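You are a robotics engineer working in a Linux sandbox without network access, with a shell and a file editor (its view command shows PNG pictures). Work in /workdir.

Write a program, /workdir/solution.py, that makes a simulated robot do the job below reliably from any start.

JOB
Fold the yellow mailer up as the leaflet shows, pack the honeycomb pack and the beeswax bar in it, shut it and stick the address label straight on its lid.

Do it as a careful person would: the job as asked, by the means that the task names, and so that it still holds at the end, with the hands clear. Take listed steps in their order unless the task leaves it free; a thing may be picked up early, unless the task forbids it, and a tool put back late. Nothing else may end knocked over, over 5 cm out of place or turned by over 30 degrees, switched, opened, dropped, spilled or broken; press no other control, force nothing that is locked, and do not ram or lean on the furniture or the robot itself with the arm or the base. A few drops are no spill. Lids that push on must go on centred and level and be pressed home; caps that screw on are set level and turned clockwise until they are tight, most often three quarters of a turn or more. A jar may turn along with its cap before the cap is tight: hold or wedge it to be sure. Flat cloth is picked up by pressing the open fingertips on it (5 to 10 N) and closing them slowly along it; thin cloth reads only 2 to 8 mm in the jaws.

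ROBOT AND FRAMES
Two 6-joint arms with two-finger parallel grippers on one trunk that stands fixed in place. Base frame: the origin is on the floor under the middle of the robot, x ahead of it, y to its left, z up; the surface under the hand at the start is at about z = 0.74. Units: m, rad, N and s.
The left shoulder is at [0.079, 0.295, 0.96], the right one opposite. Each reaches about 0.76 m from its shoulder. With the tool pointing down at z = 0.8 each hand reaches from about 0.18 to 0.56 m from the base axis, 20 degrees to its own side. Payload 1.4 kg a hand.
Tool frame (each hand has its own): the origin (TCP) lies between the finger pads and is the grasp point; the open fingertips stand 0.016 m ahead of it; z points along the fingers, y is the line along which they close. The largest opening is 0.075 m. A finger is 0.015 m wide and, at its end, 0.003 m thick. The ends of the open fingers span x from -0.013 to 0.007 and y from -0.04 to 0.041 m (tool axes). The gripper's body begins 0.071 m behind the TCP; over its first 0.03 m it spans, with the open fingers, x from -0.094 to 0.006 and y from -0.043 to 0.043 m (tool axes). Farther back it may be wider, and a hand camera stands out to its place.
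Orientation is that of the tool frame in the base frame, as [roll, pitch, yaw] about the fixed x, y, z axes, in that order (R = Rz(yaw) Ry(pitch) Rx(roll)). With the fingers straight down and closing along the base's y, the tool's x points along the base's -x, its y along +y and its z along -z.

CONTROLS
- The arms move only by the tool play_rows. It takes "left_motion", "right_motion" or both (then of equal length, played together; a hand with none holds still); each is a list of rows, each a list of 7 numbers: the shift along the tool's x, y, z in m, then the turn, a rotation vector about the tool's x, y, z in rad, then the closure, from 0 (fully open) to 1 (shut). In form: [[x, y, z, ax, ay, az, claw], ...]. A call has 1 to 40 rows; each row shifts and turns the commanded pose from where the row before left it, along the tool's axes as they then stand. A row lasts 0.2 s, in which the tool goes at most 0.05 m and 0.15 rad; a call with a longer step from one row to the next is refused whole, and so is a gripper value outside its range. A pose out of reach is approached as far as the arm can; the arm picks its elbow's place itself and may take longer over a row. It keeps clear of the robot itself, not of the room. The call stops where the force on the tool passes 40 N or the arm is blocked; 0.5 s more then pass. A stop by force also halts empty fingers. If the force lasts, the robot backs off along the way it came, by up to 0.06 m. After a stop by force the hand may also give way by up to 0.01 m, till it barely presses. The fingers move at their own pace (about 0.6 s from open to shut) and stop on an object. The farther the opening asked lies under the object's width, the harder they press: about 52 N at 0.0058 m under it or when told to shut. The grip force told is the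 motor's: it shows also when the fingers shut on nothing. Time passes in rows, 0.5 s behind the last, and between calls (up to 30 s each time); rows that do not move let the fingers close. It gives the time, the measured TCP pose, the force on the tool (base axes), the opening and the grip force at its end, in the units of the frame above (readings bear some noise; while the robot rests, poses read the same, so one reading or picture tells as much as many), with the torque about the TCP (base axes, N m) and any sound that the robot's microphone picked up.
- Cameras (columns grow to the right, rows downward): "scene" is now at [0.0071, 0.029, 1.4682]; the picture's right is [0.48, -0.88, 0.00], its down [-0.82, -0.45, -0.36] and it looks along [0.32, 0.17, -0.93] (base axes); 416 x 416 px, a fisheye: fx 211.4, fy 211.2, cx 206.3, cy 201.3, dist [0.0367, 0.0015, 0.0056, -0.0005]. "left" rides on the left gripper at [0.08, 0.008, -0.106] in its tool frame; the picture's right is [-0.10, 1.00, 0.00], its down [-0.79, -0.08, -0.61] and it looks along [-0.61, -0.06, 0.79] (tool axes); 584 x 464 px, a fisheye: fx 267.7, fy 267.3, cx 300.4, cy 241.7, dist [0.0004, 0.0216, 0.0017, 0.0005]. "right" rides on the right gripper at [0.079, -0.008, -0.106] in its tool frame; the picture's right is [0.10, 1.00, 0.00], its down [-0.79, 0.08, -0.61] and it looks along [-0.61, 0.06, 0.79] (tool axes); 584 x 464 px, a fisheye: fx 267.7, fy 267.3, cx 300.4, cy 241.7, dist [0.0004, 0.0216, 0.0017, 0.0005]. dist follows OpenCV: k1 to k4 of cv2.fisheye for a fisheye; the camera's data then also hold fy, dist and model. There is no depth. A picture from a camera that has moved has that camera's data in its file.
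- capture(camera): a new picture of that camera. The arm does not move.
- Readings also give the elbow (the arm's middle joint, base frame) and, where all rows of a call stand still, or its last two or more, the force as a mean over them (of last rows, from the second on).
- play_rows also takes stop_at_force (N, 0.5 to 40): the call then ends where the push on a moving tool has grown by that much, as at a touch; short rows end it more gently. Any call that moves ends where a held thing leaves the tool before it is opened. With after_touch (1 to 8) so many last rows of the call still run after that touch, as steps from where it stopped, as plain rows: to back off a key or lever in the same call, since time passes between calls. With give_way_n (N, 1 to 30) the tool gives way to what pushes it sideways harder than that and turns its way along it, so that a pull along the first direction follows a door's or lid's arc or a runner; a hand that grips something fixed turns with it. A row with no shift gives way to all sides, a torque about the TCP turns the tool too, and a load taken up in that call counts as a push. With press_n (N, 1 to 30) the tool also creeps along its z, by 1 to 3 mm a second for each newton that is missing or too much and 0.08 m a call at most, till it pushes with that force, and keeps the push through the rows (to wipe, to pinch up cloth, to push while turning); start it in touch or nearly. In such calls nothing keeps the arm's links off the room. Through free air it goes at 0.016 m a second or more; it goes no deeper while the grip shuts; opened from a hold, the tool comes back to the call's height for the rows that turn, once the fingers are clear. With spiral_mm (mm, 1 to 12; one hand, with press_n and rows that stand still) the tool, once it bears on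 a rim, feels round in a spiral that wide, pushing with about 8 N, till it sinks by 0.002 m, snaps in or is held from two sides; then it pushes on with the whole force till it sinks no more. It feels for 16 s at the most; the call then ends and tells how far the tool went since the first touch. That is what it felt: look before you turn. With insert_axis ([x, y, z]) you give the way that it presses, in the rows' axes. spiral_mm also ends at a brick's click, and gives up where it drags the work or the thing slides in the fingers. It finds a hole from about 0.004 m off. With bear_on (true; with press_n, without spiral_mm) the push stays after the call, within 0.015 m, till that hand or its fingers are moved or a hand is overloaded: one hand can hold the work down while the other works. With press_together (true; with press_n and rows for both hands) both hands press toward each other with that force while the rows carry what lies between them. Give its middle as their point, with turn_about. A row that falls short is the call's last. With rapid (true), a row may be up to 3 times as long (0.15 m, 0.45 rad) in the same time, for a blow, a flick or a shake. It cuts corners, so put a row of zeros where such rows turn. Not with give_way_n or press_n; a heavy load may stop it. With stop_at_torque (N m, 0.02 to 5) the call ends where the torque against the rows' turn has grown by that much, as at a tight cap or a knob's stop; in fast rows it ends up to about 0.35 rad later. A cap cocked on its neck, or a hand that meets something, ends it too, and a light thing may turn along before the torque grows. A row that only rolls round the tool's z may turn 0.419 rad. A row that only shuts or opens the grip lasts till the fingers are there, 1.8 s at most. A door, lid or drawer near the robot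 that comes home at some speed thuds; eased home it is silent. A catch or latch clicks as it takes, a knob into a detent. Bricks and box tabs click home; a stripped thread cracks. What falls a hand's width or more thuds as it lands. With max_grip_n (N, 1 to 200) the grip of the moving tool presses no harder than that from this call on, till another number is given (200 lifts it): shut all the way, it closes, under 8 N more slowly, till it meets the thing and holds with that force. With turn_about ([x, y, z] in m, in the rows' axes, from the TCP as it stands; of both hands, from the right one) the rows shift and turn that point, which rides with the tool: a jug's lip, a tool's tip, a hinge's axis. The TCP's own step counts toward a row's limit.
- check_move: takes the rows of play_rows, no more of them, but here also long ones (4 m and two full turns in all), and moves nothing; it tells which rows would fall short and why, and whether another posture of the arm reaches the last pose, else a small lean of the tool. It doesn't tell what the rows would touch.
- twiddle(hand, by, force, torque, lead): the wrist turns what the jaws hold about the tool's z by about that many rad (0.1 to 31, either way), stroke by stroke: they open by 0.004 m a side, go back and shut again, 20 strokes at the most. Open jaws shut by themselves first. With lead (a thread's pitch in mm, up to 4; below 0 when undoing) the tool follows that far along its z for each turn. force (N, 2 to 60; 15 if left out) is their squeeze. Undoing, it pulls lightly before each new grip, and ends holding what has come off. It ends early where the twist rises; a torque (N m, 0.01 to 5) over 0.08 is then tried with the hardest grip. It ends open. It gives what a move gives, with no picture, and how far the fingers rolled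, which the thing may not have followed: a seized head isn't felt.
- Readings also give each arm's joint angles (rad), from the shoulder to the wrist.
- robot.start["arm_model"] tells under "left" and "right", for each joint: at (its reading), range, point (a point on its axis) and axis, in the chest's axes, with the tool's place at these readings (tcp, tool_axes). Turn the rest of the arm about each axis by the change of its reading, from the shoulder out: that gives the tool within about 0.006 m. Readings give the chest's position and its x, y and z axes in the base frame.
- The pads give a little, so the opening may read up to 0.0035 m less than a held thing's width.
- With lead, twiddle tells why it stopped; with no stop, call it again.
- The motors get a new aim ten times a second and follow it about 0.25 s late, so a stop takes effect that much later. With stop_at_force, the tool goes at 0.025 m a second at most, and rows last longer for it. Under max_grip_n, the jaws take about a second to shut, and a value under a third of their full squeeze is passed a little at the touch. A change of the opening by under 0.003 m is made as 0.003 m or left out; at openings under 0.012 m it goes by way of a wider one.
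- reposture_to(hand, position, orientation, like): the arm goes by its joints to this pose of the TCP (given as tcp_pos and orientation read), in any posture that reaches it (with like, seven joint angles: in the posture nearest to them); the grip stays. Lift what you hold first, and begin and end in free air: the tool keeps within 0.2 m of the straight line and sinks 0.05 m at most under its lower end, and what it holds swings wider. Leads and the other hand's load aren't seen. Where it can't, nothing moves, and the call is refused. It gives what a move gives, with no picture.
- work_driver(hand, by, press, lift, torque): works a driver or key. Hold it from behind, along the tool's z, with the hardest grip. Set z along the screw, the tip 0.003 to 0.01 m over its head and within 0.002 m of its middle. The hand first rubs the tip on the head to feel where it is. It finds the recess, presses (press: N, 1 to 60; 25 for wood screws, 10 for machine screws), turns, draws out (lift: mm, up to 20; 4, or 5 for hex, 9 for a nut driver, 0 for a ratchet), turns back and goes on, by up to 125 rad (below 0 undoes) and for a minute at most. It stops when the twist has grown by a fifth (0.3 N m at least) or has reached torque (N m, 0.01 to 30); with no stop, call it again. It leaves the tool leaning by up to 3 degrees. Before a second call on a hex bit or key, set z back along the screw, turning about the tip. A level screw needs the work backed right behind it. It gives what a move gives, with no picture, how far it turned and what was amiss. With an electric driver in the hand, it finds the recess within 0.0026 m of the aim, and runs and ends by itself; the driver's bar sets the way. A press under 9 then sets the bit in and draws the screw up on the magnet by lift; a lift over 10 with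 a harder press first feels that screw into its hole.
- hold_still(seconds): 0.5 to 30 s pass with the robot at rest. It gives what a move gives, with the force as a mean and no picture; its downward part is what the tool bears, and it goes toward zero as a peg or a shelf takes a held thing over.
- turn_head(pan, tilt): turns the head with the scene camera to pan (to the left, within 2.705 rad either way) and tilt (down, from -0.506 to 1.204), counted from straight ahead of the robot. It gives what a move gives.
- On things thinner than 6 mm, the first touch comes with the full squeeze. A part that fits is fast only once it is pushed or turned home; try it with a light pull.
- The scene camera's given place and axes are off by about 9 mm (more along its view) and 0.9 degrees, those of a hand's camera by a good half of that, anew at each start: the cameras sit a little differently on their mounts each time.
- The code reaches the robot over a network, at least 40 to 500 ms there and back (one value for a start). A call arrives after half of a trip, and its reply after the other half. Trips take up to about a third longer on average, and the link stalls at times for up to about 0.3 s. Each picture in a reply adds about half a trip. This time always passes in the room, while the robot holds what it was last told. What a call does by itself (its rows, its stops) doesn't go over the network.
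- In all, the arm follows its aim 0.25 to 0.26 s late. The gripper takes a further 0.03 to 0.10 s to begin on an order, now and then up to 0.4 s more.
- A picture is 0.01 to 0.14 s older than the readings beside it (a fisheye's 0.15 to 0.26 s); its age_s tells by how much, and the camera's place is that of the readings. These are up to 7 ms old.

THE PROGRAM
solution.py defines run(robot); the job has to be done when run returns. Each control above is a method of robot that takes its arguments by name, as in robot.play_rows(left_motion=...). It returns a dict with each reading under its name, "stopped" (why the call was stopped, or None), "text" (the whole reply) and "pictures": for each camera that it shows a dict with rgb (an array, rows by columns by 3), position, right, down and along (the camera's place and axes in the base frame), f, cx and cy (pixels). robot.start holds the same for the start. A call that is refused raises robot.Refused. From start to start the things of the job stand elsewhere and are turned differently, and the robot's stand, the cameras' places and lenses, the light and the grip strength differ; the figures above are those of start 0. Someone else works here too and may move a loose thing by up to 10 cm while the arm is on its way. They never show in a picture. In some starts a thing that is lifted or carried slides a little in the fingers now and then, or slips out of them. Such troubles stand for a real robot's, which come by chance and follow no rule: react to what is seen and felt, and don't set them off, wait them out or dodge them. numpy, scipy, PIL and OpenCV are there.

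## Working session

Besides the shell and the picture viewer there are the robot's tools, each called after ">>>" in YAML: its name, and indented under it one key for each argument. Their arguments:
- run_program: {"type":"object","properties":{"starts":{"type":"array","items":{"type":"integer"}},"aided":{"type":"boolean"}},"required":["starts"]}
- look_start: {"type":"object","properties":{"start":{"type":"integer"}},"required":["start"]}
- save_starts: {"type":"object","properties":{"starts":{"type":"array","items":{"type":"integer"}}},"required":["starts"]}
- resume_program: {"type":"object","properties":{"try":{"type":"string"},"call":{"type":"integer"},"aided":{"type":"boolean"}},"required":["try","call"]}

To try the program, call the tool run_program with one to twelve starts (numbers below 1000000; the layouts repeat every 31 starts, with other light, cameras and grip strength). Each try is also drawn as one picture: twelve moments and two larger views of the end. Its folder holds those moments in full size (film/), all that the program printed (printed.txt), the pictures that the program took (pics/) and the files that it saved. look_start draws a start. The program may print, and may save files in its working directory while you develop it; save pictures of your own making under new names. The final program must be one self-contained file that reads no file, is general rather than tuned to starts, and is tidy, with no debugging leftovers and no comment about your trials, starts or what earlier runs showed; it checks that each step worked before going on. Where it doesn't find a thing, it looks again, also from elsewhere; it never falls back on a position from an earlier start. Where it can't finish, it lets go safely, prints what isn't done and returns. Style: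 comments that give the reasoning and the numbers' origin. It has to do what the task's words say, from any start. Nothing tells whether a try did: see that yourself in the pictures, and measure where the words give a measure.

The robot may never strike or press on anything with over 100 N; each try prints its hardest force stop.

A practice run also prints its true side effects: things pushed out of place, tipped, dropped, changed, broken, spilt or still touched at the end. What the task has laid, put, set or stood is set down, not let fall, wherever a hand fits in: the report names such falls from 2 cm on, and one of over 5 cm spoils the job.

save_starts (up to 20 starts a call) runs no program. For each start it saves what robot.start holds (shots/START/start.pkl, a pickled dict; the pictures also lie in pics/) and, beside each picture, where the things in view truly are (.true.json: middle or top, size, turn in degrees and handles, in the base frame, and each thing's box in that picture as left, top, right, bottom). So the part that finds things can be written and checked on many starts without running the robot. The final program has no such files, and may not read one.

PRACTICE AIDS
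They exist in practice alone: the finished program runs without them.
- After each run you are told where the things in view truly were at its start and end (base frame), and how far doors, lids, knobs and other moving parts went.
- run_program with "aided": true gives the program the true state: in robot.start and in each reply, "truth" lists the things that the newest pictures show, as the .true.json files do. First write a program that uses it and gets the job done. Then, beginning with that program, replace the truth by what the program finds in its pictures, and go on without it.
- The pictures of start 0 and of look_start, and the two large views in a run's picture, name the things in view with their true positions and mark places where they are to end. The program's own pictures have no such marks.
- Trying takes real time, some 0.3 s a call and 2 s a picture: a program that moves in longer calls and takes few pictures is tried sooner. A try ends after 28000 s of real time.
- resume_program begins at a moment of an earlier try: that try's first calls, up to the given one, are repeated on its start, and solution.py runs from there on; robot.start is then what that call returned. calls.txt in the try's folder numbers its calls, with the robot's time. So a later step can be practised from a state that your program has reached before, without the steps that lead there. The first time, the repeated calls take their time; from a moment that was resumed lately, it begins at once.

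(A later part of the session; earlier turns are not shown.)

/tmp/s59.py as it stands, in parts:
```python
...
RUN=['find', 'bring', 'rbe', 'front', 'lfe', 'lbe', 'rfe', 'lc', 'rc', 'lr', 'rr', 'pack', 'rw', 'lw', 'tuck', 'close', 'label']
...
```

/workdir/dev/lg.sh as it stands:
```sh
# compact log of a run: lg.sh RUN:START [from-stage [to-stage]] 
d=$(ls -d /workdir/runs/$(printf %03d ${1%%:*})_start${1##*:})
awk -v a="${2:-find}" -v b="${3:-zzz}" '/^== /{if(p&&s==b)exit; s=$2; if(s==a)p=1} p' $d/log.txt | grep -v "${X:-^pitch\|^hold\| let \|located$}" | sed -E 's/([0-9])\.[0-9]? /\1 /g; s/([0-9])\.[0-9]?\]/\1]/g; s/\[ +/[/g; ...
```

>>> run_program:
  starts: [8,3,2,7,10,27,19]
  aided: true

```text
start 8: the program ran to its end; ended at 1388 s after 542 calls; force stops 0; side effects: none; picture: runs/060_start8/film.png
truly, at the start (base frame, m): yellow mailer middle [0.393, 0.112, 0.741], turned 117.0 degrees; honeycomb pack middle [0.553, 0.401, 0.753], turned 6.0 degrees; yellow mailer inside top [0.39, 0.111, 0.743], turned 117.0 degrees; beeswax bar middle [0.4, 0.381, 0.75], turned -61.0 degrees; address label middle [0.326, -0.194, 0.815], turned -73.0 degrees; yellow mailer left lid wing middle [0.285, -0.063, 0.741], turned to 0.0 degrees (shut 90.0, open 0.0); yellow mailer lid middle [0.238, 0.034, 0.741], turned to -0.0 degrees (shut 90.0, open 0.0); yellow mailer left back ear middle [0.37, -0.035, 0.741], turned to 0.0 degrees (shut 90.0, open 0.0); yellow mailer tuck flap middle [0.164, -0.003, 0.741], turned to -0.0 degrees (shut 90.0, open 0.0); yellow mailer back wall middle [0.315, 0.073, 0.741], turned to -0.0 degrees (shut 90.0, open 0.0); label feeder middle [0.367, -0.182, 0.777], turned -73.0 degrees; yellow mailer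 right inner wall middle [0.307, 0.284, 0.741], turned to 0.0 degrees (shut 90.0, open 0.0); yellow mailer right lid wing middle [0.188, 0.13, 0.741], turned to 0.0 degrees (shut 90.0, open 0.0); yellow mailer left outer wall middle [0.451, -0.002, 0.741], turned to -0.0 degrees (shut 90.0, open 0.0); yellow mailer right wall top middle [0.322, 0.255, 0.741], turned to 0.0 degrees (shut 90.0, open 0.0); yellow mailer left wall top middle [0.465, -0.03, 0.741], turned to 0.0 degrees (shut 90.0, open 0.0)
truly, at the end (base frame, m): yellow mailer middle [0.381, 0.075, 0.741], turned -90.0 degrees; address label middle [0.383, 0.055, 0.799], turned -91.0 degrees; label feeder middle [0.367, -0.182, 0.777], turned -73.0 degrees; yellow mailer left wall top middle [0.381, 0.17, 0.8], turned to 83.2 degrees (shut 90.0, open 0.0); yellow mailer left outer wall middle [0.381, 0.174, 0.771], turned to 89.6 degrees (shut 90.0, open 0.0); yellow mailer left inner wall middle [0.381, 0.166, 0.772], turned to 96.0 degrees (shut 90.0, open 0.0)
truly, parts that move: yellow mailer left lid wing turns from 90 (shut) to 0 (open) degrees: 0 at the start, 0 to 166.2 on the way, 96.8 at the end; yellow mailer lid turns from 90 (shut) to 0 (open) degrees: -0 at the start, -1.8 to 91.2 on the way, 91.2 at the end; yellow mailer left back ear turns from 90 (shut) to 0 (open) degrees: 0 at the start, 0 to 157.6 on the way, 89.5 at the end; yellow mailer tuck flap turns from 90 (shut) to 0 (open) degrees: -0 at the start, -0 to 117.2 on the way, 88.6 at the end; yellow mailer back wall turns from 90 (shut) to 0 (open) degrees: -0 at the start, -0.5 to 91.3 on the way, 91.1 at the end; yellow mailer right inner wall turns from 90 (shut) to 0 (open) degrees: 0 at the start, -0.8 to 112.2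 on the way, 89.9 at the end; yellow mailer right lid wing turns from 90 (shut) to 0 (open) degrees: 0 at the start, 0 to 165.5 on the way, 96.4 at the end; yellow mailer left outer wall turns from 90 (shut) to 0 (open) degrees: -0 at the start, -0 to 90.4 on the way, 89.6 at the end

start 3: the program ran to its end; ended at 1235 s after 510 calls; force stops 0; side effects: none; picture: runs/060_start3/film.png
truly, at the start (base frame, m): yellow mailer middle [0.495, 0.037, 0.741], turned -47.0 degrees; honeycomb pack middle [0.453, 0.489, 0.753], turned 28.0 degrees; yellow mailer inside top [0.498, 0.04, 0.743], turned -47.0 degrees; beeswax bar middle [0.498, 0.331, 0.75], turned -99.0 degrees; address label middle [0.438, -0.233, 0.815], turned -81.0 degrees; yellow mailer left inner wall middle [0.365, 0.178, 0.741], turned to 0.0 degrees (shut 90.0, open 0.0); yellow mailer left wall top middle [0.387, 0.155, 0.741], turned to 0.0 degrees (shut 90.0, open 0.0); yellow mailer left outer wall middle [0.409, 0.131, 0.741], turned to -0.0 degrees (shut 90.0, open 0.0); yellow mailer left back ear middle [0.477, 0.185, 0.741], turned to 0.0 degrees (shut 90.0, open 0.0); yellow mailer left front ear middle [0.35, 0.067, 0.741], turned to -0.0 degrees (shut 90.0, open 0.0); yellow mailer left lid wing middle [0.551, 0.236, 0.741], turned to 0.0 degrees (shut 90.0, open 0.0); label feeder middle [0.48, -0.226, 0.777], turned -81.0 degrees; yellow mailer back wall middle [0.56, 0.097, 0.741], turned to -0.0 degrees (shut 90.0, open 0.0); yellow mailer front wall middle [0.431, -0.022, 0.741], turned to 0.0 degrees (shut 90.0, open 0.0); yellow mailer lid middle [0.624, 0.156, 0.741], turned to -0.0 degrees (shut 90.0, open 0.0); yellow mailer tuck flap middle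 [0.684, 0.212, 0.741], turned to -0.0 degrees (shut 90.0, open 0.0)
truly, at the end (base frame, m): yellow mailer middle [0.422, 0.067, 0.741], turned -92.0 degrees; address label middle [0.428, 0.054, 0.799], turned -92.0 degrees; yellow mailer left wall top middle [0.425, 0.163, 0.8], turned to 82.9 degrees (shut 90.0, open 0.0)
truly, parts that move: yellow mailer left inner wall turns from 90 (shut) to 0 (open) degrees: 0 at the start, 0 to 109.1 on the way, 96.3 at the end; yellow mailer left wall top turns from 90 (shut) to 0 (open) degrees: 0 at the start, -0.1 to 98.6 on the way, 82.9 at the end; yellow mailer left outer wall turns from 90 (shut) to 0 (open) degrees: -0 at the start, -0 to 90.4 on the way, 89.6 at the end; yellow mailer left back ear turns from 90 (shut) to 0 (open) degrees: 0 at the start, 0 to 151.2 on the way, 89.5 at the end; yellow mailer left front ear turns from 90 (shut) to 0 (open) degrees: -0 at the start, -21.7 to 156 on the way, 89.5 at the end; yellow mailer left lid wing turns from 90 (shut) to 0 (open) degrees: 0 at the start, 0 to 165.7 on the way, 95.8 at the end; yellow mailer back wall turns from 90 (shut) to 0 (open) degrees: -0 at the start, -0.9 to 91.3 on the way, 91.1 at the end; yellow mailer front wall turns from 90 (shut) to 0 (open) degrees: 0 at the start, 0 to 144.1 on the way, 89.3 at the end

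start 2: the program ran to its end; ended at 764 s after 338 calls; force stops 0; side effects: none; picture: runs/060_start2/film.png
truly, at the start (base frame, m): yellow mailer middle [0.474, 0.051, 0.741], turned 158.0 degrees; honeycomb pack middle [0.474, 0.35, 0.753], turned -31.0 degrees; yellow mailer inside top [0.473, 0.048, 0.743], turned 158.0 degrees; beeswax bar middle [0.666, 0.22, 0.75], turned -119.0 degrees; address label middle [0.629, -0.254, 0.815], turned -87.0 degrees; yellow mailer right lid wing middle [0.309, -0.072, 0.741], turned to 0.0 degrees (shut 90.0, open 0.0); yellow mailer right back ear middle [0.33, 0.015, 0.741], turned to 0.0 degrees (shut 90.0, open 0.0); yellow mailer right inner wall middle [0.296, 0.122, 0.741], turned to -0.0 degrees (shut 90.0, open 0.0); yellow mailer right wall top middle [0.326, 0.11, 0.741], turned to -0.0 degrees (shut 90.0, open 0.0); yellow mailer right outer wall middle [0.356, 0.098, 0.741], turned to -0.0 degrees (shut 90.0, open 0.0); yellow mailer right front ear middle [0.394, 0.177, 0.741], turned to -0.0 degrees (shut 90.0, open 0.0); yellow mailer lid middle [0.41, -0.111, 0.741], turned to -0.0 degrees (shut 90.0, open 0.0); yellow mailer tuck flap middle [0.379, -0.188, 0.741], turned to -0.0 degrees (shut 90.0, open 0.0); yellow mailer back wall middle [0.442, -0.031, 0.741], turned to -0.0 degrees (shut 90.0, open 0.0); yellow mailer front wall middle [0.507, 0.133, 0.741], turned to 0.0 degrees (shut 90.0, open 0.0); yellow mailer left lid wing middle [0.51, -0.152, 0.741], turned to 0.0 degrees (shut 90.0, open 0.0)
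truly, at the end (base frame, m): yellow mailer middle [0.423, 0.008, 0.741], turned -88.0 degrees; honeycomb pack middle [0.425, 0.395, 0.753], turned -35.0 degrees; yellow mailer inside top [0.427, 0.008, 0.743], turned -88.0 degrees; beeswax bar middle [0.439, 0.47, 0.75], turned 0.0 degrees; address label middle [0.629, -0.254, 0.815], turned -87.0 degrees
truly, parts that move: yellow mailer right lid wing turns from 90 (shut) to 0 (open) degrees: 0 at the start, 0 to 3.9 on the way, 1.4 at the end; yellow mailer right back ear turns from 90 (shut) to 0 (open) degrees: 0 at the start, 0 to 156.3 on the way, 92.4 at the end; yellow mailer right inner wall turns from 90 (shut) to 0 (open) degrees: -0 at the start, -5.5 to 20.4 on the way, 2.6 at the end; yellow mailer right wall top turns from 90 (shut) to 0 (open) degrees: -0 at the start, -0.4 to 160.3 on the way, 90.5 at the end; yellow mailer right outer wall turns from 90 (shut) to 0 (open) degrees: -0 at the start, -3.7 to 41.9 on the way, 8 at the end; yellow mailer right front ear turns from 90 (shut) to 0 (open) degrees: -0 at the start, -22.6 to 155.3 on the way, 91.9 at the end; yellow mailer lid turns from 90 (shut) to 0 (open) degrees: -0 at the start, -0.1 to 0.2 on the way, 0.2 at the end; yellow mailer tuck flap turns from 90 (shut) to 0 (open) degrees: -0 at the start, -0 to 0.3 on the way, 0.2 at the end

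start 7: the program ran to its end; ended at 1092 s after 453 calls; force stops 0; side effects: none; picture: runs/060_start7/film.png
truly, at the start (base frame, m): yellow mailer middle [0.447, 0.04, 0.741], turned -18.0 degrees; honeycomb pack middle [0.546, 0.441, 0.753], turned 32.0 degrees; yellow mailer inside top [0.448, 0.044, 0.743], turned -18.0 degrees; beeswax bar middle [0.297, 0.312, 0.75], turned -65.0 degrees; address label middle [0.345, -0.26, 0.815], turned -75.0 degrees; yellow mailer left front ear middle [0.306, -0.006, 0.741], turned to -0.0 degrees (shut 90.0, open 0.0); yellow mailer left back ear middle [0.358, 0.16, 0.741], turned to 0.0 degrees (shut 90.0, open 0.0); yellow mailer left lid wing middle [0.398, 0.24, 0.741], turned to 0.0 degrees (shut 90.0, open 0.0); yellow mailer left wall top middle [0.295, 0.089, 0.741], turned to 0.0 degrees (shut 90.0, open 0.0); yellow mailer left outer wall middle [0.326, 0.079, 0.741], turned to -0.0 degrees (shut 90.0, open 0.0); yellow mailer left inner wall middle [0.265, 0.099, 0.741], turned to 0.0 degrees (shut 90.0, open 0.0); yellow mailer front wall middle [0.421, -0.043, 0.741], turned to 0.0 degrees (shut 90.0, open 0.0); yellow mailer back wall middle [0.474, 0.124, 0.741], turned to -0.0 degrees (shut 90.0, open 0.0); yellow mailer lid middle [0.5, 0.206, 0.741], turned to -0.0 degrees (shut 90.0, open 0.0); label feeder middle [0.386, -0.249, 0.777], turned -75.0 degrees; yellow mailer tuck flap middle [0.526, 0.285, 0.741], turned to -0.0 degrees (shut 90.0, open 0.0)
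truly, at the end (base frame, m): yellow mailer middle [0.396, 0.082, 0.741], turned -89.0 degrees; address label middle [0.398, 0.063, 0.799], turned -89.0 degrees; label feeder middle [0.386, -0.249, 0.777], turned -75.0 degrees; yellow mailer left wall top middle [0.395, 0.177, 0.8], turned to 82.8 degrees (shut 90.0, open 0.0); yellow mailer left outer wall middle [0.395, 0.18, 0.771], turned to 89.6 degrees (shut 90.0, open 0.0); yellow mailer left inner wall middle [0.395, 0.173, 0.772], turned to 96.4 degrees (shut 90.0, open 0.0); yellow mailer left lid wing middle [0.395, 0.166, 0.776], turned to 97.2 degrees (shut 90.0, open 0.0)
truly, parts that move: yellow mailer left front ear turns from 90 (shut) to 0 (open) degrees: -0 at the start, -12.2 to 155.6 on the way, 89.5 at the end; yellow mailer left back ear turns from 90 (shut) to 0 (open) degrees: 0 at the start, 0 to 155.7 on the way, 89.5 at the end; yellow mailer left lid wing turns from 90 (shut) to 0 (open) degrees: 0 at the start, 0 to 167.2 on the way, 97.2 at the end; yellow mailer left wall top turns from 90 (shut) to 0 (open) degrees: 0 at the start, 0 to 97.2 on the way, 82.8 at the end; yellow mailer left outer wall turns from 90 (shut) to 0 (open) degrees: -0 at the start, -0 to 90.4 on the way, 89.6 at the end; yellow mailer left inner wall turns from 90 (shut) to 0 (open) degrees: 0 at the start, 0 to 107.1 on the way, 96.4 at the end; yellow mailer front wall turns from 90 (shut) to 0 (open) degrees: 0 at the start, 0 to 140.6 on the way, 89.3 at the end; yellow mailer back wall turns from 90 (shut) to 0 (open) degrees: -0 at the start, -0 to 91.3 on the way, 91.1 at the end

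start 10: the program ran to its end; ended at 1280 s after 526 calls; force stops 0; side effects: none; picture: runs/060_start10/film.png
truly, at the start (base frame, m): yellow mailer middle [0.377, 0.179, 0.741], turned -81.0 degrees; honeycomb pack middle [0.388, 0.483, 0.753], turned -52.0 degrees; yellow mailer inside top [0.381, 0.18, 0.743], turned -81.0 degrees; beeswax bar middle [0.497, 0.451, 0.75], turned 52.0 degrees; address label middle [0.386, -0.244, 0.815], turned -74.0 degrees; yellow mailer right front ear middle [0.311, 0.045, 0.741], turned to -0.0 degrees (shut 90.0, open 0.0); yellow mailer right outer wall middle [0.398, 0.053, 0.741], turned to -0.0 degrees (shut 90.0, open 0.0); yellow mailer right wall top middle [0.403, 0.021, 0.741], turned to 0.0 degrees (shut 90.0, open 0.0); yellow mailer front wall middle [0.291, 0.165, 0.741], turned to 0.0 degrees (shut 90.0, open 0.0); yellow mailer right inner wall middle [0.408, -0.01, 0.741], turned to 0.0 degrees (shut 90.0, open 0.0); yellow mailer right back ear middle [0.482, 0.073, 0.741], turned to 0.0 degrees (shut 90.0, open 0.0); yellow mailer back wall middle [0.464, 0.193, 0.741], turned to -0.0 degrees (shut 90.0, open 0.0); yellow mailer left front ear middle [0.272, 0.284, 0.741], turned to -0.0 degrees (shut 90.0, open 0.0); label feeder middle [0.427, -0.233, 0.777], turned -74.0 degrees; yellow mailer left outer wall middle [0.357, 0.305, 0.741], turned to -0.0 degrees (shut 90.0, open 0.0); yellow mailer right lid wing middle [0.568, 0.1, 0.741], turned to 0.0 degrees (shut 90.0, open 0.0)
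truly, at the end (base frame, m): yellow mailer middle [0.376, 0.088, 0.741], turned -89.0 degrees; address label middle [0.379, 0.07, 0.799], turned -90.0 degrees; label feeder middle [0.427, -0.233, 0.777], turned -74.0 degrees; yellow mailer left wall top middle [0.374, 0.184, 0.8], turned to 84.1 degrees (shut 90.0, open 0.0); yellow mailer left outer wall middle [0.374, 0.187, 0.771], turned to 89.5 degrees (shut 90.0, open 0.0); yellow mailer left inner wall middle [0.374, 0.18, 0.772], turned to 95.2 degrees (shut 90.0, open 0.0); yellow mailer left lid wing middle [0.375, 0.174, 0.776], turned to 94.3 degrees (shut 90.0, open 0.0)
truly, parts that move: yellow mailer right front ear turns from 90 (shut) to 0 (open) degrees: -0 at the start, -27 to 156.3 on the way, 89.5 at the end; yellow mailer right outer wall turns from 90 (shut) to 0 (open) degrees: -0 at the start, -0 to 90.5 on the way, 89.6 at the end; yellow mailer right wall top turns from 90 (shut) to 0 (open) degrees: 0 at the start, -0.4 to 94.4 on the way, 82.2 at the end; yellow mailer front wall turns from 90 (shut) to 0 (open) degrees: 0 at the start, 0 to 146 on the way, 89.3 at the end; yellow mailer right inner wall turns from 90 (shut) to 0 (open) degrees: 0 at the start, -1.1 to 108.8 on the way, 97 at the end; yellow mailer right back ear turns from 90 (shut) to 0 (open) degrees: 0 at the start, 0 to 153.5 on the way, 89.5 at the end; yellow mailer back wall turns from 90 (shut) to 0 (open) degrees: -0 at the start, -1.5 to 91.3 on the way, 91.2 at the end; yellow mailer left front ear turns from 90 (shut) to 0 (open) degrees: -0 at the start, -27 to 154.5 on the way, 89.5 at the end

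start 27: the program ran to its end; ended at 1297 s after 527 calls; force stops 0; side effects: none; picture: runs/060_start27/film.png
truly, at the start (base frame, m): yellow mailer middle [0.382, 0.02, 0.741], turned 35.0 degrees; honeycomb pack middle [0.395, 0.488, 0.753], turned 27.0 degrees; yellow mailer inside top [0.38, 0.023, 0.743], turned 35.0 degrees; beeswax bar middle [0.509, 0.477, 0.75], turned 52.0 degrees; address label middle [0.313, -0.221, 0.815], turned -92.0 degrees; yellow mailer left outer wall middle [0.278, -0.053, 0.741], turned to -0.0 degrees (shut 90.0, open 0.0); yellow mailer left wall top middle [0.252, -0.072, 0.741], turned to 0.0 degrees (shut 90.0, open 0.0); yellow mailer left back ear middle [0.233, 0.021, 0.741], turned to 0.0 degrees (shut 90.0, open 0.0); yellow mailer left inner wall middle [0.226, -0.091, 0.741], turned to 0.0 degrees (shut 90.0, open 0.0); yellow mailer left front ear middle [0.334, -0.121, 0.741], turned to -0.0 degrees (shut 90.0, open 0.0); yellow mailer back wall middle [0.331, 0.092, 0.741], turned to -0.0 degrees (shut 90.0, open 0.0); yellow mailer right lid wing middle [0.369, 0.226, 0.741], turned to 0.0 degrees (shut 90.0, open 0.0); yellow mailer left lid wing middle [0.193, 0.101, 0.741], turned to 0.0 degrees (shut 90.0, open 0.0); yellow mailer tuck flap middle [0.234, 0.23, 0.741], turned to -0.0 degrees (shut 90.0, open 0.0); yellow mailer lid middle [0.282, 0.163, 0.741], turned to -0.0 degrees (shut 90.0, open 0.0); yellow mailer front wall middle [0.433, -0.051, 0.741], turned to 0.0 degrees (shut 90.0, open 0.0)
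truly, at the end (base frame, m): yellow mailer middle [0.391, 0.06, 0.741], turned -92.0 degrees; address label middle [0.313, -0.221, 0.815], turned -92.0 degrees; label feeder middle [0.356, -0.222, 0.777], turned -92.0 degrees; yellow mailer left wall top middle [0.395, 0.155, 0.8], turned to 80.8 degrees (shut 90.0, open 0.0); yellow mailer left outer wall middle [0.395, 0.158, 0.771], turned to 89.6 degrees (shut 90.0, open 0.0)
truly, parts that move: yellow mailer left outer wall turns from 90 (shut) to 0 (open) degrees: -0 at the start, -0 to 90.4 on the way, 89.6 at the end; yellow mailer left wall top turns from 90 (shut) to 0 (open) degrees: 0 at the start, 0 to 98.8 on the way, 80.8 at the end; yellow mailer left back ear turns from 90 (shut) to 0 (open) degrees: 0 at the start, -0.1 to 157 on the way, 89.5 at the end; yellow mailer left inner wall turns from 90 (shut) to 0 (open) degrees: 0 at the start, 0 to 110.9 on the way, 98.4 at the end; yellow mailer left front ear turns from 90 (shut) to 0 (open) degrees: -0 at the start, -23.4 to 155.6 on the way, 89.5 at the end; yellow mailer back wall turns from 90 (shut) to 0 (open) degrees: -0 at the start, -0 to 91.3 on the way, 91.3 at the end; yellow mailer right lid wing turns from 90 (shut) to 0 (open) degrees: 0 at the start, 0 to 166.3 on the way, 96.8 at the end; yellow mailer left lid wing turns from 90 (shut) to 0 (open) degrees: 0 at the start, 0 to 168.3 on the way, 97.2 at the end

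start 19: the program ran to its end; ended at 1081 s after 436 calls; force stops 0; side effects: none; picture: runs/060_start19/film.png
truly, at the start (base frame, m): yellow mailer middle [0.447, -0.003, 0.741], turned -122.0 degrees; honeycomb pack middle [0.397, 0.328, 0.753], turned -115.0 degrees; yellow mailer inside top [0.45, -0.005, 0.743], turned -122.0 degrees; beeswax bar middle [0.617, 0.235, 0.75], turned 161.0 degrees; address label middle [0.382, -0.352, 0.815], turned -81.0 degrees; yellow mailer right front ear middle [0.309, -0.06, 0.741], turned to -0.0 degrees (shut 90.0, open 0.0); yellow mailer right wall top middle [0.362, -0.138, 0.741], turned to 0.0 degrees (shut 90.0, open 0.0); yellow mailer right inner wall middle [0.346, -0.166, 0.741], turned to 0.0 degrees (shut 90.0, open 0.0); yellow mailer right outer wall middle [0.379, -0.111, 0.741], turned to -0.0 degrees (shut 90.0, open 0.0); yellow mailer left front ear middle [0.437, 0.146, 0.741], turned to -0.0 degrees (shut 90.0, open 0.0); yellow mailer front wall middle [0.372, 0.044, 0.741], turned to 0.0 degrees (shut 90.0, open 0.0); yellow mailer right back ear middle [0.457, -0.151, 0.741], turned to 0.0 degrees (shut 90.0, open 0.0); yellow mailer left outer wall middle [0.514, 0.106, 0.741], turned to -0.0 degrees (shut 90.0, open 0.0); yellow mailer left wall top middle [0.531, 0.133, 0.741], turned to 0.0 degrees (shut 90.0, open 0.0); yellow mailer left inner wall middle [0.548, 0.16, 0.741], turned to 0.0 degrees (shut 90.0, open 0.0); yellow mailer back wall middle [0.522, -0.049, 0.741], turned to -0.0 degrees (shut 90.0, open 0.0)
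truly, at the end (base frame, m): yellow mailer middle [0.406, 0.067, 0.741], turned -90.0 degrees; address label middle [0.408, 0.046, 0.799], turned -90.0 degrees; label feeder middle [0.424, -0.345, 0.777], turned -81.0 degrees; yellow mailer left wall top middle [0.406, 0.163, 0.8], turned to 83.0 degrees (shut 90.0, open 0.0); yellow mailer left outer wall middle [0.406, 0.166, 0.771], turned to 89.6 degrees (shut 90.0, open 0.0); yellow mailer left inner wall middle [0.406, 0.159, 0.772], turned to 96.2 degrees (shut 90.0, open 0.0)
truly, parts that move: yellow mailer right front ear turns from 90 (shut) to 0 (open) degrees: -0 at the start, -27.5 to 155.8 on the way, 89.5 at the end; yellow mailer right wall top turns from 90 (shut) to 0 (open) degrees: 0 at the start, 0 to 99.1 on the way, 86.5 at the end; yellow mailer right inner wall turns from 90 (shut) to 0 (open) degrees: 0 at the start, 0 to 109.7 on the way, 92.7 at the end; yellow mailer right outer wall turns from 90 (shut) to 0 (open) degrees: -0 at the start, -0 to 90.4 on the way, 89.5 at the end; yellow mailer left front ear turns from 90 (shut) to 0 (open) degrees: -0 at the start, -27.5 to 155 on the way, 89.5 at the end; yellow mailer front wall turns from 90 (shut) to 0 (open) degrees: 0 at the start, 0 to 146.2 on the way, 89.3 at the end; yellow mailer right back ear turns from 90 (shut) to 0 (open) degrees: 0 at the start, 0 to 152.4 on the way, 89.5 at the end; yellow mailer left outer wall turns from 90 (shut) to 0 (open) degrees: -0 at the start, -0 to 90.4 on the way, 89.6 at the end
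```

```bash
cd /workdir/dev
cat > sm.sh <<'EOF'
# sm.sh RUN : anomalies of all starts of a run, by stage
for d in /workdir/runs/$(printf %03d $1)_start*; do echo "--- ${d##*start}: $(awk '/^== /{s=$2; if(s=="DONE")print "DONE",$3; next} /RETRY|FAILED|tight|stopped|MOVED|nudged|out of reach|>> /{ if($0 !~ /heard: click(, click)*$/) print s":"$0}' $d/log.txt | sed -E 's/np.float64//g; s/ +/ /g; s/stopped: stopped in row [0-9]+//; s/\(the readings.*//; s/approached as far as the arm can//' | cut -c1-${W:-120} | uniq | tr '\n' ';')"; done
EOF
chmod +x sm.sh; ./sm.sh 60; ./lg.sh 60:2 lr | head -30 | cut -c1-150;  ./lg.sh 60:27 label | head -30| cut -c1-150
```

```text
--- 10: rfe:tight left 0.6;rr:RETRY None {'right outer': 0, 'right top': 0, 'right inner': 0};pack:tight left 0.78;pack:tight left 0.72;pack: MOVED pack [(0.3875), (0.1039), 0.761] -0.9 -> [(0.3875), (0.1039), 0.756] -0.9 0;close: MOVED pack [(0.3915), (0.1079), 0.756] 1.1 -> [(0.3845), (0.11), 0.756] 0.1 0;close: MOVED bar [(0.3923), (0.0348), 0.753] 1.1 -> [(0.3843), (0.037), 0.753] 1.1 0;close:RETRY the lid has sprung up again ();DONE 1279.6;
--- 19: rfe:tight left 0.67;lr: MOVED pack [(0.3882), (0.3331), 0.753] -113.6 -> [(0.4811), (0.2953), 0.753] -112.6 0;pack:tight left 0.78;pack:tight left 0.3;pack: MOVED pack [(0.4811), (0.2953), 0.753] -112.6 -> [(0.4248), (0.349), 0.753] -112.6 0;pack:230 nudged l:[-278.5 30.5 47.6] lag[ 1.4 -0.8 -4.4] F[-0. -0.3 -1.4] w0.0 g45 M(-1,-3,1);pack:tight left 0.72;DONE 1080.7;
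--- 2: bring:tight left 0.3;bring: MOVED bar [(0.6621), (0.2251), 0.75] -118.4 -> [(0.5511), (0.2279), 0.75] -118.4 0;bring:27 nudged l:[ -12.5 -186.5 42.9] lag[-1.4 -0.6 -2.1] F[-1.2 -0.4 -1.7] w0.0 g44;bring: MOVED pack [(0.4678), (0.3531), 0.753] -30.4 -> [(0.4184), (0.3976), 0.753] -34.4 0;rfe:tight left 0.63;lr: >> stopped in row 10 (left hand): the held thing left the tool; the commanded pose is now the measured one;lr: (left hand): the held thing left the tool; the commanded pose is now the measured one [];rr:RETRY None {'right outer': 52, 'right top': 42, 'right inner': 66};rr:RETRY the mailer is not where it was {'right outer': 52, 'right top': 42, 'right inner': 66};rr:FAILED Unfinished(Upset('the mailer is not where it was'));
--- 27: rfe:tight left 0.61;rr:RETRY None {'right outer': 0, 'right top': 0, 'right inner': 0};pack:tight left 0.78;pack:tight left 0.72;label:RETRY the label is not in the hand;label:FAILED Unfinished('the label could not be taken');
--- 3: rfe:tight left 0.6;rr:RETRY None {'right outer': 0, 'right top': 0, 'right inner': 0};pack:tight left 0.78;pack: MOVED bar [(0.4185), (0.032), 0.757] -1.6 -> [(0.4185), (0.032), 0.753] -1.6 0;pack:tight left 0.72;lw: MOVED pack [(0.4171), (0.101), 0.756] -1.6 -> [(0.4211), (0.101), 0.757] -1.6 0;tuck:stopped: None ['left hand out of reach, : row 2 (row 2: joint 4 at its end (1 is at the shoulder); short by 0.005 m;DONE 1235.0;
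--- 7: rfe:tight left 0.6;pack:tight left 0.73;pack:tight left 0.72;DONE 1091.5;
--- 8: rfe:tight left 0.57;rr:RETRY None {'right outer': 0, 'right top': 0, 'right inner': 0};pack:tight left 0.78;pack:tight left 0.72;DONE 1387.3;
== lr 546 233 520
172 touch r:[19 7 2] lag[-0 2 7] F[-2 5 12] w0 g43
173 press r:[20 7 -0] lag[0 2 -1] F[-1 2 23] w0 g44
176 touch l:[-224 -7 -2] lag[-0 0 5] F[0 4 11]
177 pushed l:[-214 -7 0] lag[2 -0 1] F[-8 -3 0] w30 g4 r:[15 5 0] lag[-4 0 -0] F[5 3 22] w0 g44
178 cracked l:[-196 -6 49] lag[-1 0 -3] F[-4 -4 0] w30 g2 Lo=4 Lt=29 Li=16
 look (422,11,-91) err(0.3,0.2,0.6) found0.94 moved(-0,-0,-1)
 spot scene feeder (671,-243,93) score0.62 found1.00 
 spot scene label (624,-247,94) score0.82 found1.00 err(-3.5,4.0,1.3)
186 pinched r:[95 93 37] lag[0 0 -0] F[-1 2 0] w2 g57
187 up r:[95 70 47] lag[1 0 -2] F[-0 0 9] w2 g57 back=29
190 pinched l:[-95 70 50] lag[-1 -0 1] F[-0 -0 1] w2 g57
194 up l:[-96 43 48] lag[-1 -1 -0] F[0 -4 13] w2 g57 back=59
197 pinched r:[96 45 49] lag[2 0 0] F[-1 2 0] w2 g57 M(-1,1,-1)
201 up r:[96 23 34] lag[2 0 -1] F[-0 -3 10] w2 g57 M(-0,2,-1) back=89
202 bear r:[93 21 32] lag[-0 -1 -2] F[2 -4 13] w2 g57 M(-1,2,0)
 look (424,11,-90) err(0.7,-0.2,0.1) found0.79 moved(-1,2,0)
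205 (178, 47) l:[-190 -8 42] lag[-12 5 -4] F[-4 2 1] w0 g43 M(6,3,-1) Lt=36 Li=15 Rbe=92
206 (79, 73) l:[-79 -13 75] lag[-0 1 2] F[-3 -1 2] M(6,3,-1) Lo=60 Lt=80 Li=12
 >> stopped in row 10 (left hand): the held thing left the tool; the commanded pose is now the measured one
stopped: stopped in row 10 (left hand): the held thing left the tool; the commanded pose is now the measured one []
211 (73, 15) l:[-70 -8 19] lag[2 5 4] F[-0 0 4] w27 g1 M(4,3,-1) Lbe=90 Lo=89 Lt=95 Li=60
212 shut l:[-91 -8 15] lag[2 5 5] F[3 -0 11] w8 g56 M(5,3,-1) Lt=69 Li=112
 >> heard: click, click
214 wiped l:[-92 -2 5] lag[1 11 1] F[1 -5 8] w9 g5 M(4,3,-1) Lt=81 Li=99
 states [5 0 -403 -491 -346 -200]
 look (425,8,-91) err(-0.5,0.6,0.7) found0.93 moved(3,1,-1) Lt90/81 Li90/98
 spot scene feeder (671,-243,92) score0.63 found1.00 
 spot scene label (624,-247,94) score0.83 found1.00 err(-3.6,4.1,1.1)
221 done front=88
== label 1136 467 1094
 look (391,70,-91) err(1.5,2.7,0.0) found0.93 moved(-1,-3,0) Lt90/81 Li90/98
 spot scene feeder (363,-212,88) score0.63 found0.91 err(-0.6,0.7,-1.4)
 spot scene label (318,-213,88) score0.82 found1.00 err(-3.1,0.4,-1.2)
peel 1 55
 spot right label (318,-214,269) score0.84 found0.97 err(-3.1,-0.4,-0.3)
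379 shut r:[282 -93 90] lag[-1 -1 0] F[-0 0 -0] w0 g46 M(-1,-2,0)
380 peeled r:[281 -104 165] lag[-2 -2 0] F[-0 -0 -1] w0 g46 M(-1,-2,0)
 held [2 66 3 -23] found0.09 [411 46 862] ([(0.321), (-0.2135), 0.815], (-90.3), 0)
RETRY the label is not in the hand
 look (391,70,-90) err(1.2,2.6,-0.5) found0.89 moved(-1,-3,0) Lt90/81 Li90/98
 look (391,70,-90) err(1.1,2.7,-0.5) found0.89 moved(-1,-3,1) Lt90/81 Li90/98
 spot scene feeder (363,-213,88) score0.76 found0.88 err(-0.8,0.7,-1.3)
 spot scene label (318,-213,89) score0.82 found1.00 err(-3.1,0.3,-0.9)
peel 1 55
 spot right label (318,-214,269) score0.84 found0.98 err(-3.1,-0.3,-0.3)
389 shut r:[282 -92 92] lag[-1 -0 2] F[-0 0 -0] w0 g44 M(-1,-2,0)
390 peeled r:[281 -103 165] lag[-1 -1 0] F[0 0 -1] w0 g44 M(-1,-2,0)
 held [0 57 13 -25] found0.16 [402 53 869] ([(0.321), (-0.2135), 0.815], (-90.3), 0)
RETRY the label is not in the hand
 look (391,70,-90) err(1.2,2.6,-0.4) found0.89 moved(-1,-3,0) Lt90/81 Li90/98
 look (391,70,-90) err(1.1,2.8,-0.4) found0.94 moved(-1,-3,0) Lt90/81 Li90/98
 spot scene feeder (363,-213,89) score0.76 found0.91 err(-0.7,0.5,-1.2)
 spot scene label (318,-213,89) score0.82 found1.00 err(-3.1,0.3,-0.9)
peel 1 55
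 spot right label (317,-213,270) score0.82 found0.97 err(-3.7,0.9,-0.0)
399 shut r:[280 -94 91] lag[-1 -1 1] F[0 -0 0] w0 g20 M(-1,-2,0)
400 peeled r:[280 -105 166] lag[-2 -2 1] F[-0 0 -2] w0 g22 M(-1,-2,0)
 held [-0 58 14 -27] found0.18 [403 51 869] ([(0.321), (-0.2135), 0.815], (-90.3), 0)
RETRY the label is not in the hand
```

View /workdir/runs/060_start3/film.png

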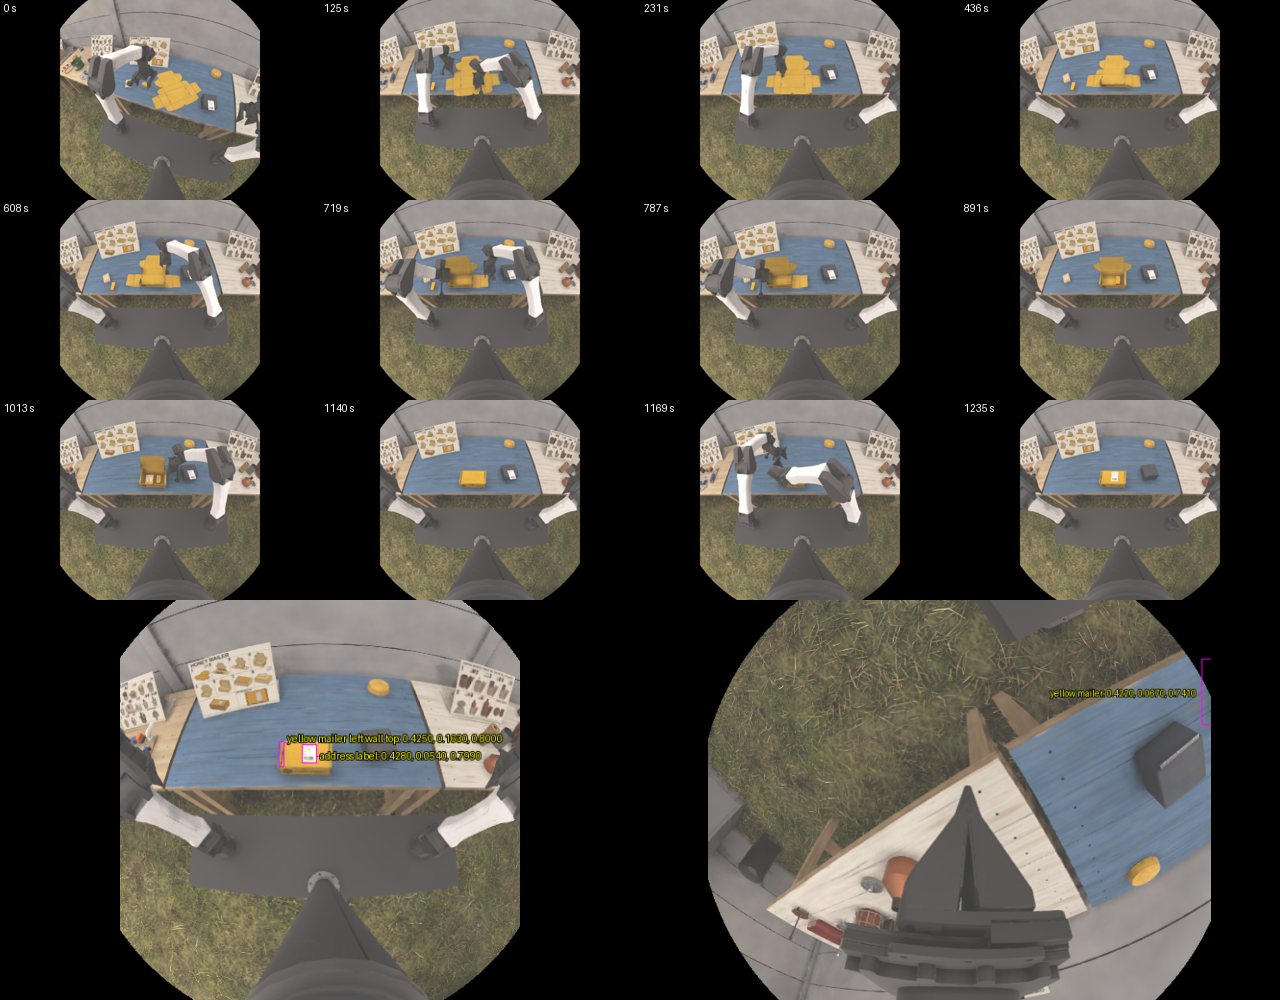

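```bash
cd /workdir/dev; X='spot\|states' ./lg.sh 60:2 rr | head -24 | cut -c1-160; for s in 3 8 10 27 7 19; do echo $s;  X='spot\|states\|pinched\|carried\|(1\|(7\|shut\|wiped\|done\|==\|click' ./lg.sh 60:$s rr rr | cut -c1-160 | head -8; done
```

```text
== rr 666 291 649
224 pinched l:[-95 -21 35] lag[-1 -1 1] F[-1 -2 1] w8 g57
225 carried l:[-95 -16 35] lag[-1 3 1] F[0 3 2] w8 g57 M(-2,6,-0) tilt1
226 bear l:[-93 -21 33] lag[0 -1 -0] F[-5 0 13] w8 g57 M(-1,4,0) Lo=90 Lt=84 Li=97
 look (419,5,-90) err(0.2,-0.4,0.2) found0.55 moved(-0,4,0)
229 touch r:[224 -7 -0] lag[0 -0 7] F[0 -1 16]
230 pushed r:[217 -6 2] lag[0 0 0] F[9 -2 0] w30 g4 l:[-88 -23 34] lag[5 -0 0] F[-13 -2 14] w8 g57 M(2,0,-0)
231 cracked r:[181 -1 51] lag[-13 5 -4] F[1 1 -1] M(10,-2,-1) Lt=82 Li=99
234 touch r:[221 -7 1] lag[-2 -0 9] F[0 -0 20] M(10,-2,-1)
235 pushed r:[188 -4 8] lag[-28 3 3] F[0 -1 0] l:[-70 -22 34] lag[24 0 0] F[-3 -1 5] w8 g57 M(23,-1,-1) tilt2 Ro=-4
236 cracked r:[187 -1 51] lag[-7 5 -6] F[3 0 -4] M(25,2,-1) tilt5 Rw=4 Ro=-2
238 let r:[220 -6 53] lag[-0 0 -2] F[-0 -0 -2] M(21,-0,-1) tilt2
 look (419,-16,-90) err(-2.0,1.9,1.4) found0.55 moved(21,-0,-1) Lt90/82 Li90/99 Rt10/-0
241 (178, 47) r:[188 -6 43] lag[10 7 -3] F[4 0 -1] w0 g44 M(-12,0,0) Ro=0 Rt=27 Ri=20
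242 (79, 73) r:[84 -8 73] lag[5 5 0] F[9 -3 8] w50 g1 M(-16,2,1) Rw=2 Ro=42 Rt=86 Ri=15
243 (73, 15) r:[73 -7 19] lag[0 6 4] F[-0 -0 5] M(-24,4,2) Lt=84 Li=97 Rfe=118 Rbe=96 Ro=4 Rt=143 Ri=13
244 shut r:[88 -5 18] lag[-5 8 8] F[-4 -5 19] w17 g56 M(-24,4,2) Rfe=112 Rbe=92 Ro=-0 Rt=159 Ri=-6
245 shut r:[88 -6 16] lag[-6 7 8] F[-4 -4 17] w18 g57 M(-24,4,2) Rfe=115
246 shut r:[87 -5 16] lag[-7 8 8] F[-4 -4 17] w16 g57 M(-23,4,2) Rbe=95 Ri=-2
 look (422,11,-88) err(2.0,1.4,0.2) found0.87 moved(-25,2,1) Ro52/8 Rt42/90 Ri66/3
RETRY None {'right outer': 52, 'right top': 42, 'right inner': 66}
 look (422,11,-88) err(0.8,1.6,0.2) found0.86 moved(-2,-1,-0) Ro52/8 Rt42/90 Ri66/3
RETRY the mailer is not where it was {'right outer': 52, 'right top': 42, 'right inner': 66}
 look (422,11,-88) err(0.7,1.6,0.2) found0.86 moved(-1,-2,-0) Ro52/8 Rt42/90 Ri66/3
3
220 bear l:[-86 -16 38] lag[8 3 4] F[1 2 13] w8 g54 M(9,2,-1) tilt1
 look (417,171,-91) err(-0.9,3.0,0.6) found0.64 moved(9,2,-1) Li90/98
225 cracked r:[196 -7 49] lag[1 -0 -3] F[7 -4 1] w30 g2 M(0,-2,0) tilt1 Ro=6 Rt=27 Ri=15
227 let r:[221 -8 48] lag[1 -1 -2] F[0 0 -2] M(-0,-3,0) tilt1 Ro=0 Rt=8 Ri=-0
 look (418,172,-90) err(-0.4,2.1,0.2) found0.63 moved(-0,-3,0)
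 look (417,174,-89) err(-0.2,2.5,0.2) found0.91 moved(-1,-3,1) Rt0/9
RETRY None {'right outer': 0, 'right top': 0, 'right inner': 0}
255 bear l:[-90 -21 36] lag[3 -1 2] F[-2 1 10] w8 g54 M(3,-0,0)
8
247 bear l:[-90 -17 32] lag[3 2 -1] F[-3 0 14] w8 g57 M(5,4,0) front=88
250 touch r:[225 -8 -2] lag[1 -1 5] F[0 -0 10] M(-1,1,-0)
251 pushed r:[213 -7 -0] lag[-3 -0 1] F[5 5 3] w30 g4 l:[-94 -21 32] lag[6 1 -1] F[-7 3 10] w8 g56
252 cracked r:[199 -7 46] lag[4 -0 -6] F[9 -4 1] w30 g2 Ro=7 Rt=20 Ri=15
254 let r:[223 -8 45] lag[2 -1 -5] F[-0 1 -1] Ro=0 Rt=5 Ri=-0
 look (392,236,-89) err(0.2,0.1,-0.0) found0.80 moved(-1,-0,1) Lt90/82
RETRY None {'right outer': 0, 'right top': 0, 'right inner': 0}
282 bear l:[-93 -21 31] lag[1 -1 -2] F[-4 2 14] w9 g56 M(2,1,0) Lt=83 Li=97
10
192 bear l:[-94 -22 34] lag[0 -2 0] F[-5 0 9] w8 g60 M(2,-0,-0) Lt=82 Li=98
 look (390,173,-90) err(-0.9,-0.0,0.7) found0.66 moved(2,-0,-0) Li90/98
195 touch r:[223 -8 -2] lag[-1 -1 5] F[-0 1 11]
196 pushed r:[214 -7 -0] lag[-2 -0 0] F[11 -4 2] w30 g4 l:[-92 -21 34] lag[2 -2 0] F[-8 -0 14] w8 g59
197 cracked r:[196 -7 49] lag[2 -0 -3] F[7 -5 2] w30 g2 Ro=5 Rt=27 Ri=15
199 let r:[221 -6 46] lag[1 0 -4] F[1 -0 -1] Ro=0 Rt=7 Ri=-1
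 look (390,174,-89) err(-1.9,0.4,-0.1) found0.88 moved(-1,1,0) Ri0/18
RETRY None {'right outer': 0, 'right top': 0, 'right inner': 0}
27
216 bear l:[-89 -22 31] lag[5 -2 -3] F[-2 -1 6] w8 g60 M(5,2,1)
219 touch r:[222 -6 -2] lag[-1 0 5] F[1 -3 6]
220 pushed r:[214 -7 2] lag[-2 -0 4] F[12 -4 1] w30 g4 l:[-92 -21 31] lag[8 -2 -2] F[-9 -1 5] w8 g60
221 cracked r:[175 0 51] lag[-19 7 -0] F[1 -1 -0] M(4,0,-0)
224 touch r:[221 -7 0] lag[-2 -0 8] F[-0 1 8] M(4,0,-0)
 look (401,184,-90) err(0.3,0.4,-0.3) found0.84 moved(-7,-0,-0) Lt90/80 Li90/100
RETRY None {'right outer': 0, 'right top': 0, 'right inner': 0}
256 bear l:[-90 -22 31] lag[3 -2 -2] F[-3 -0 8] w8 g60 M(5,0,1)
7
208 bear l:[-91 -20 31] lag[3 -0 -2] F[-2 -2 18] w9 g50 M(3,1,-0)
 look (401,162,-90) err(0.2,-0.4,0.1) found0.57 moved(3,1,-0)
211 touch r:[223 -7 -2] lag[-0 -0 5] F[1 -2 10]
212 pushed r:[215 -7 -0] lag[-2 -0 1] F[7 4 1] w30 g5 l:[-91 -21 31] lag[6 -0 -2] F[-9 -2 16] w9 g51
213 cracked r:[197 -6 47] lag[2 0 -5] F[7 -3 1] w30 g2 Rt=30 Ri=16
215 let r:[219 -7 47] lag[-0 -0 -3] F[-1 2 -3] Rt=9 Ri=1
 look (401,162,-90) err(0.1,-0.3,0.2) found0.53 moved(-0,1,0)
 look (401,165,-90) err(0.7,0.9,-0.1) found0.85 moved(-3,0,-0)
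19
197 touch r:[223 -8 -1] lag[-0 -1 6] F[1 -2 11]
198 pushed r:[214 -8 0] lag[-2 -1 0] F[8 3 2] w30 g4 l:[-91 -21 31] lag[9 -0 -2] F[-8 -2 7] w8 g60
199 cracked r:[195 -8 48] lag[0 -1 -5] F[4 -0 0] w30 g2 Ro=2 Rt=31 Ri=16
201 let r:[220 -7 51] lag[0 -0 -0] F[0 0 -0] Ro=-0 Rt=10 Ri=1
 look (402,71,-89) err(0.4,3.3,-0.4) found0.89 moved(-3,1,1) Rt90/80 Ri90/99
```

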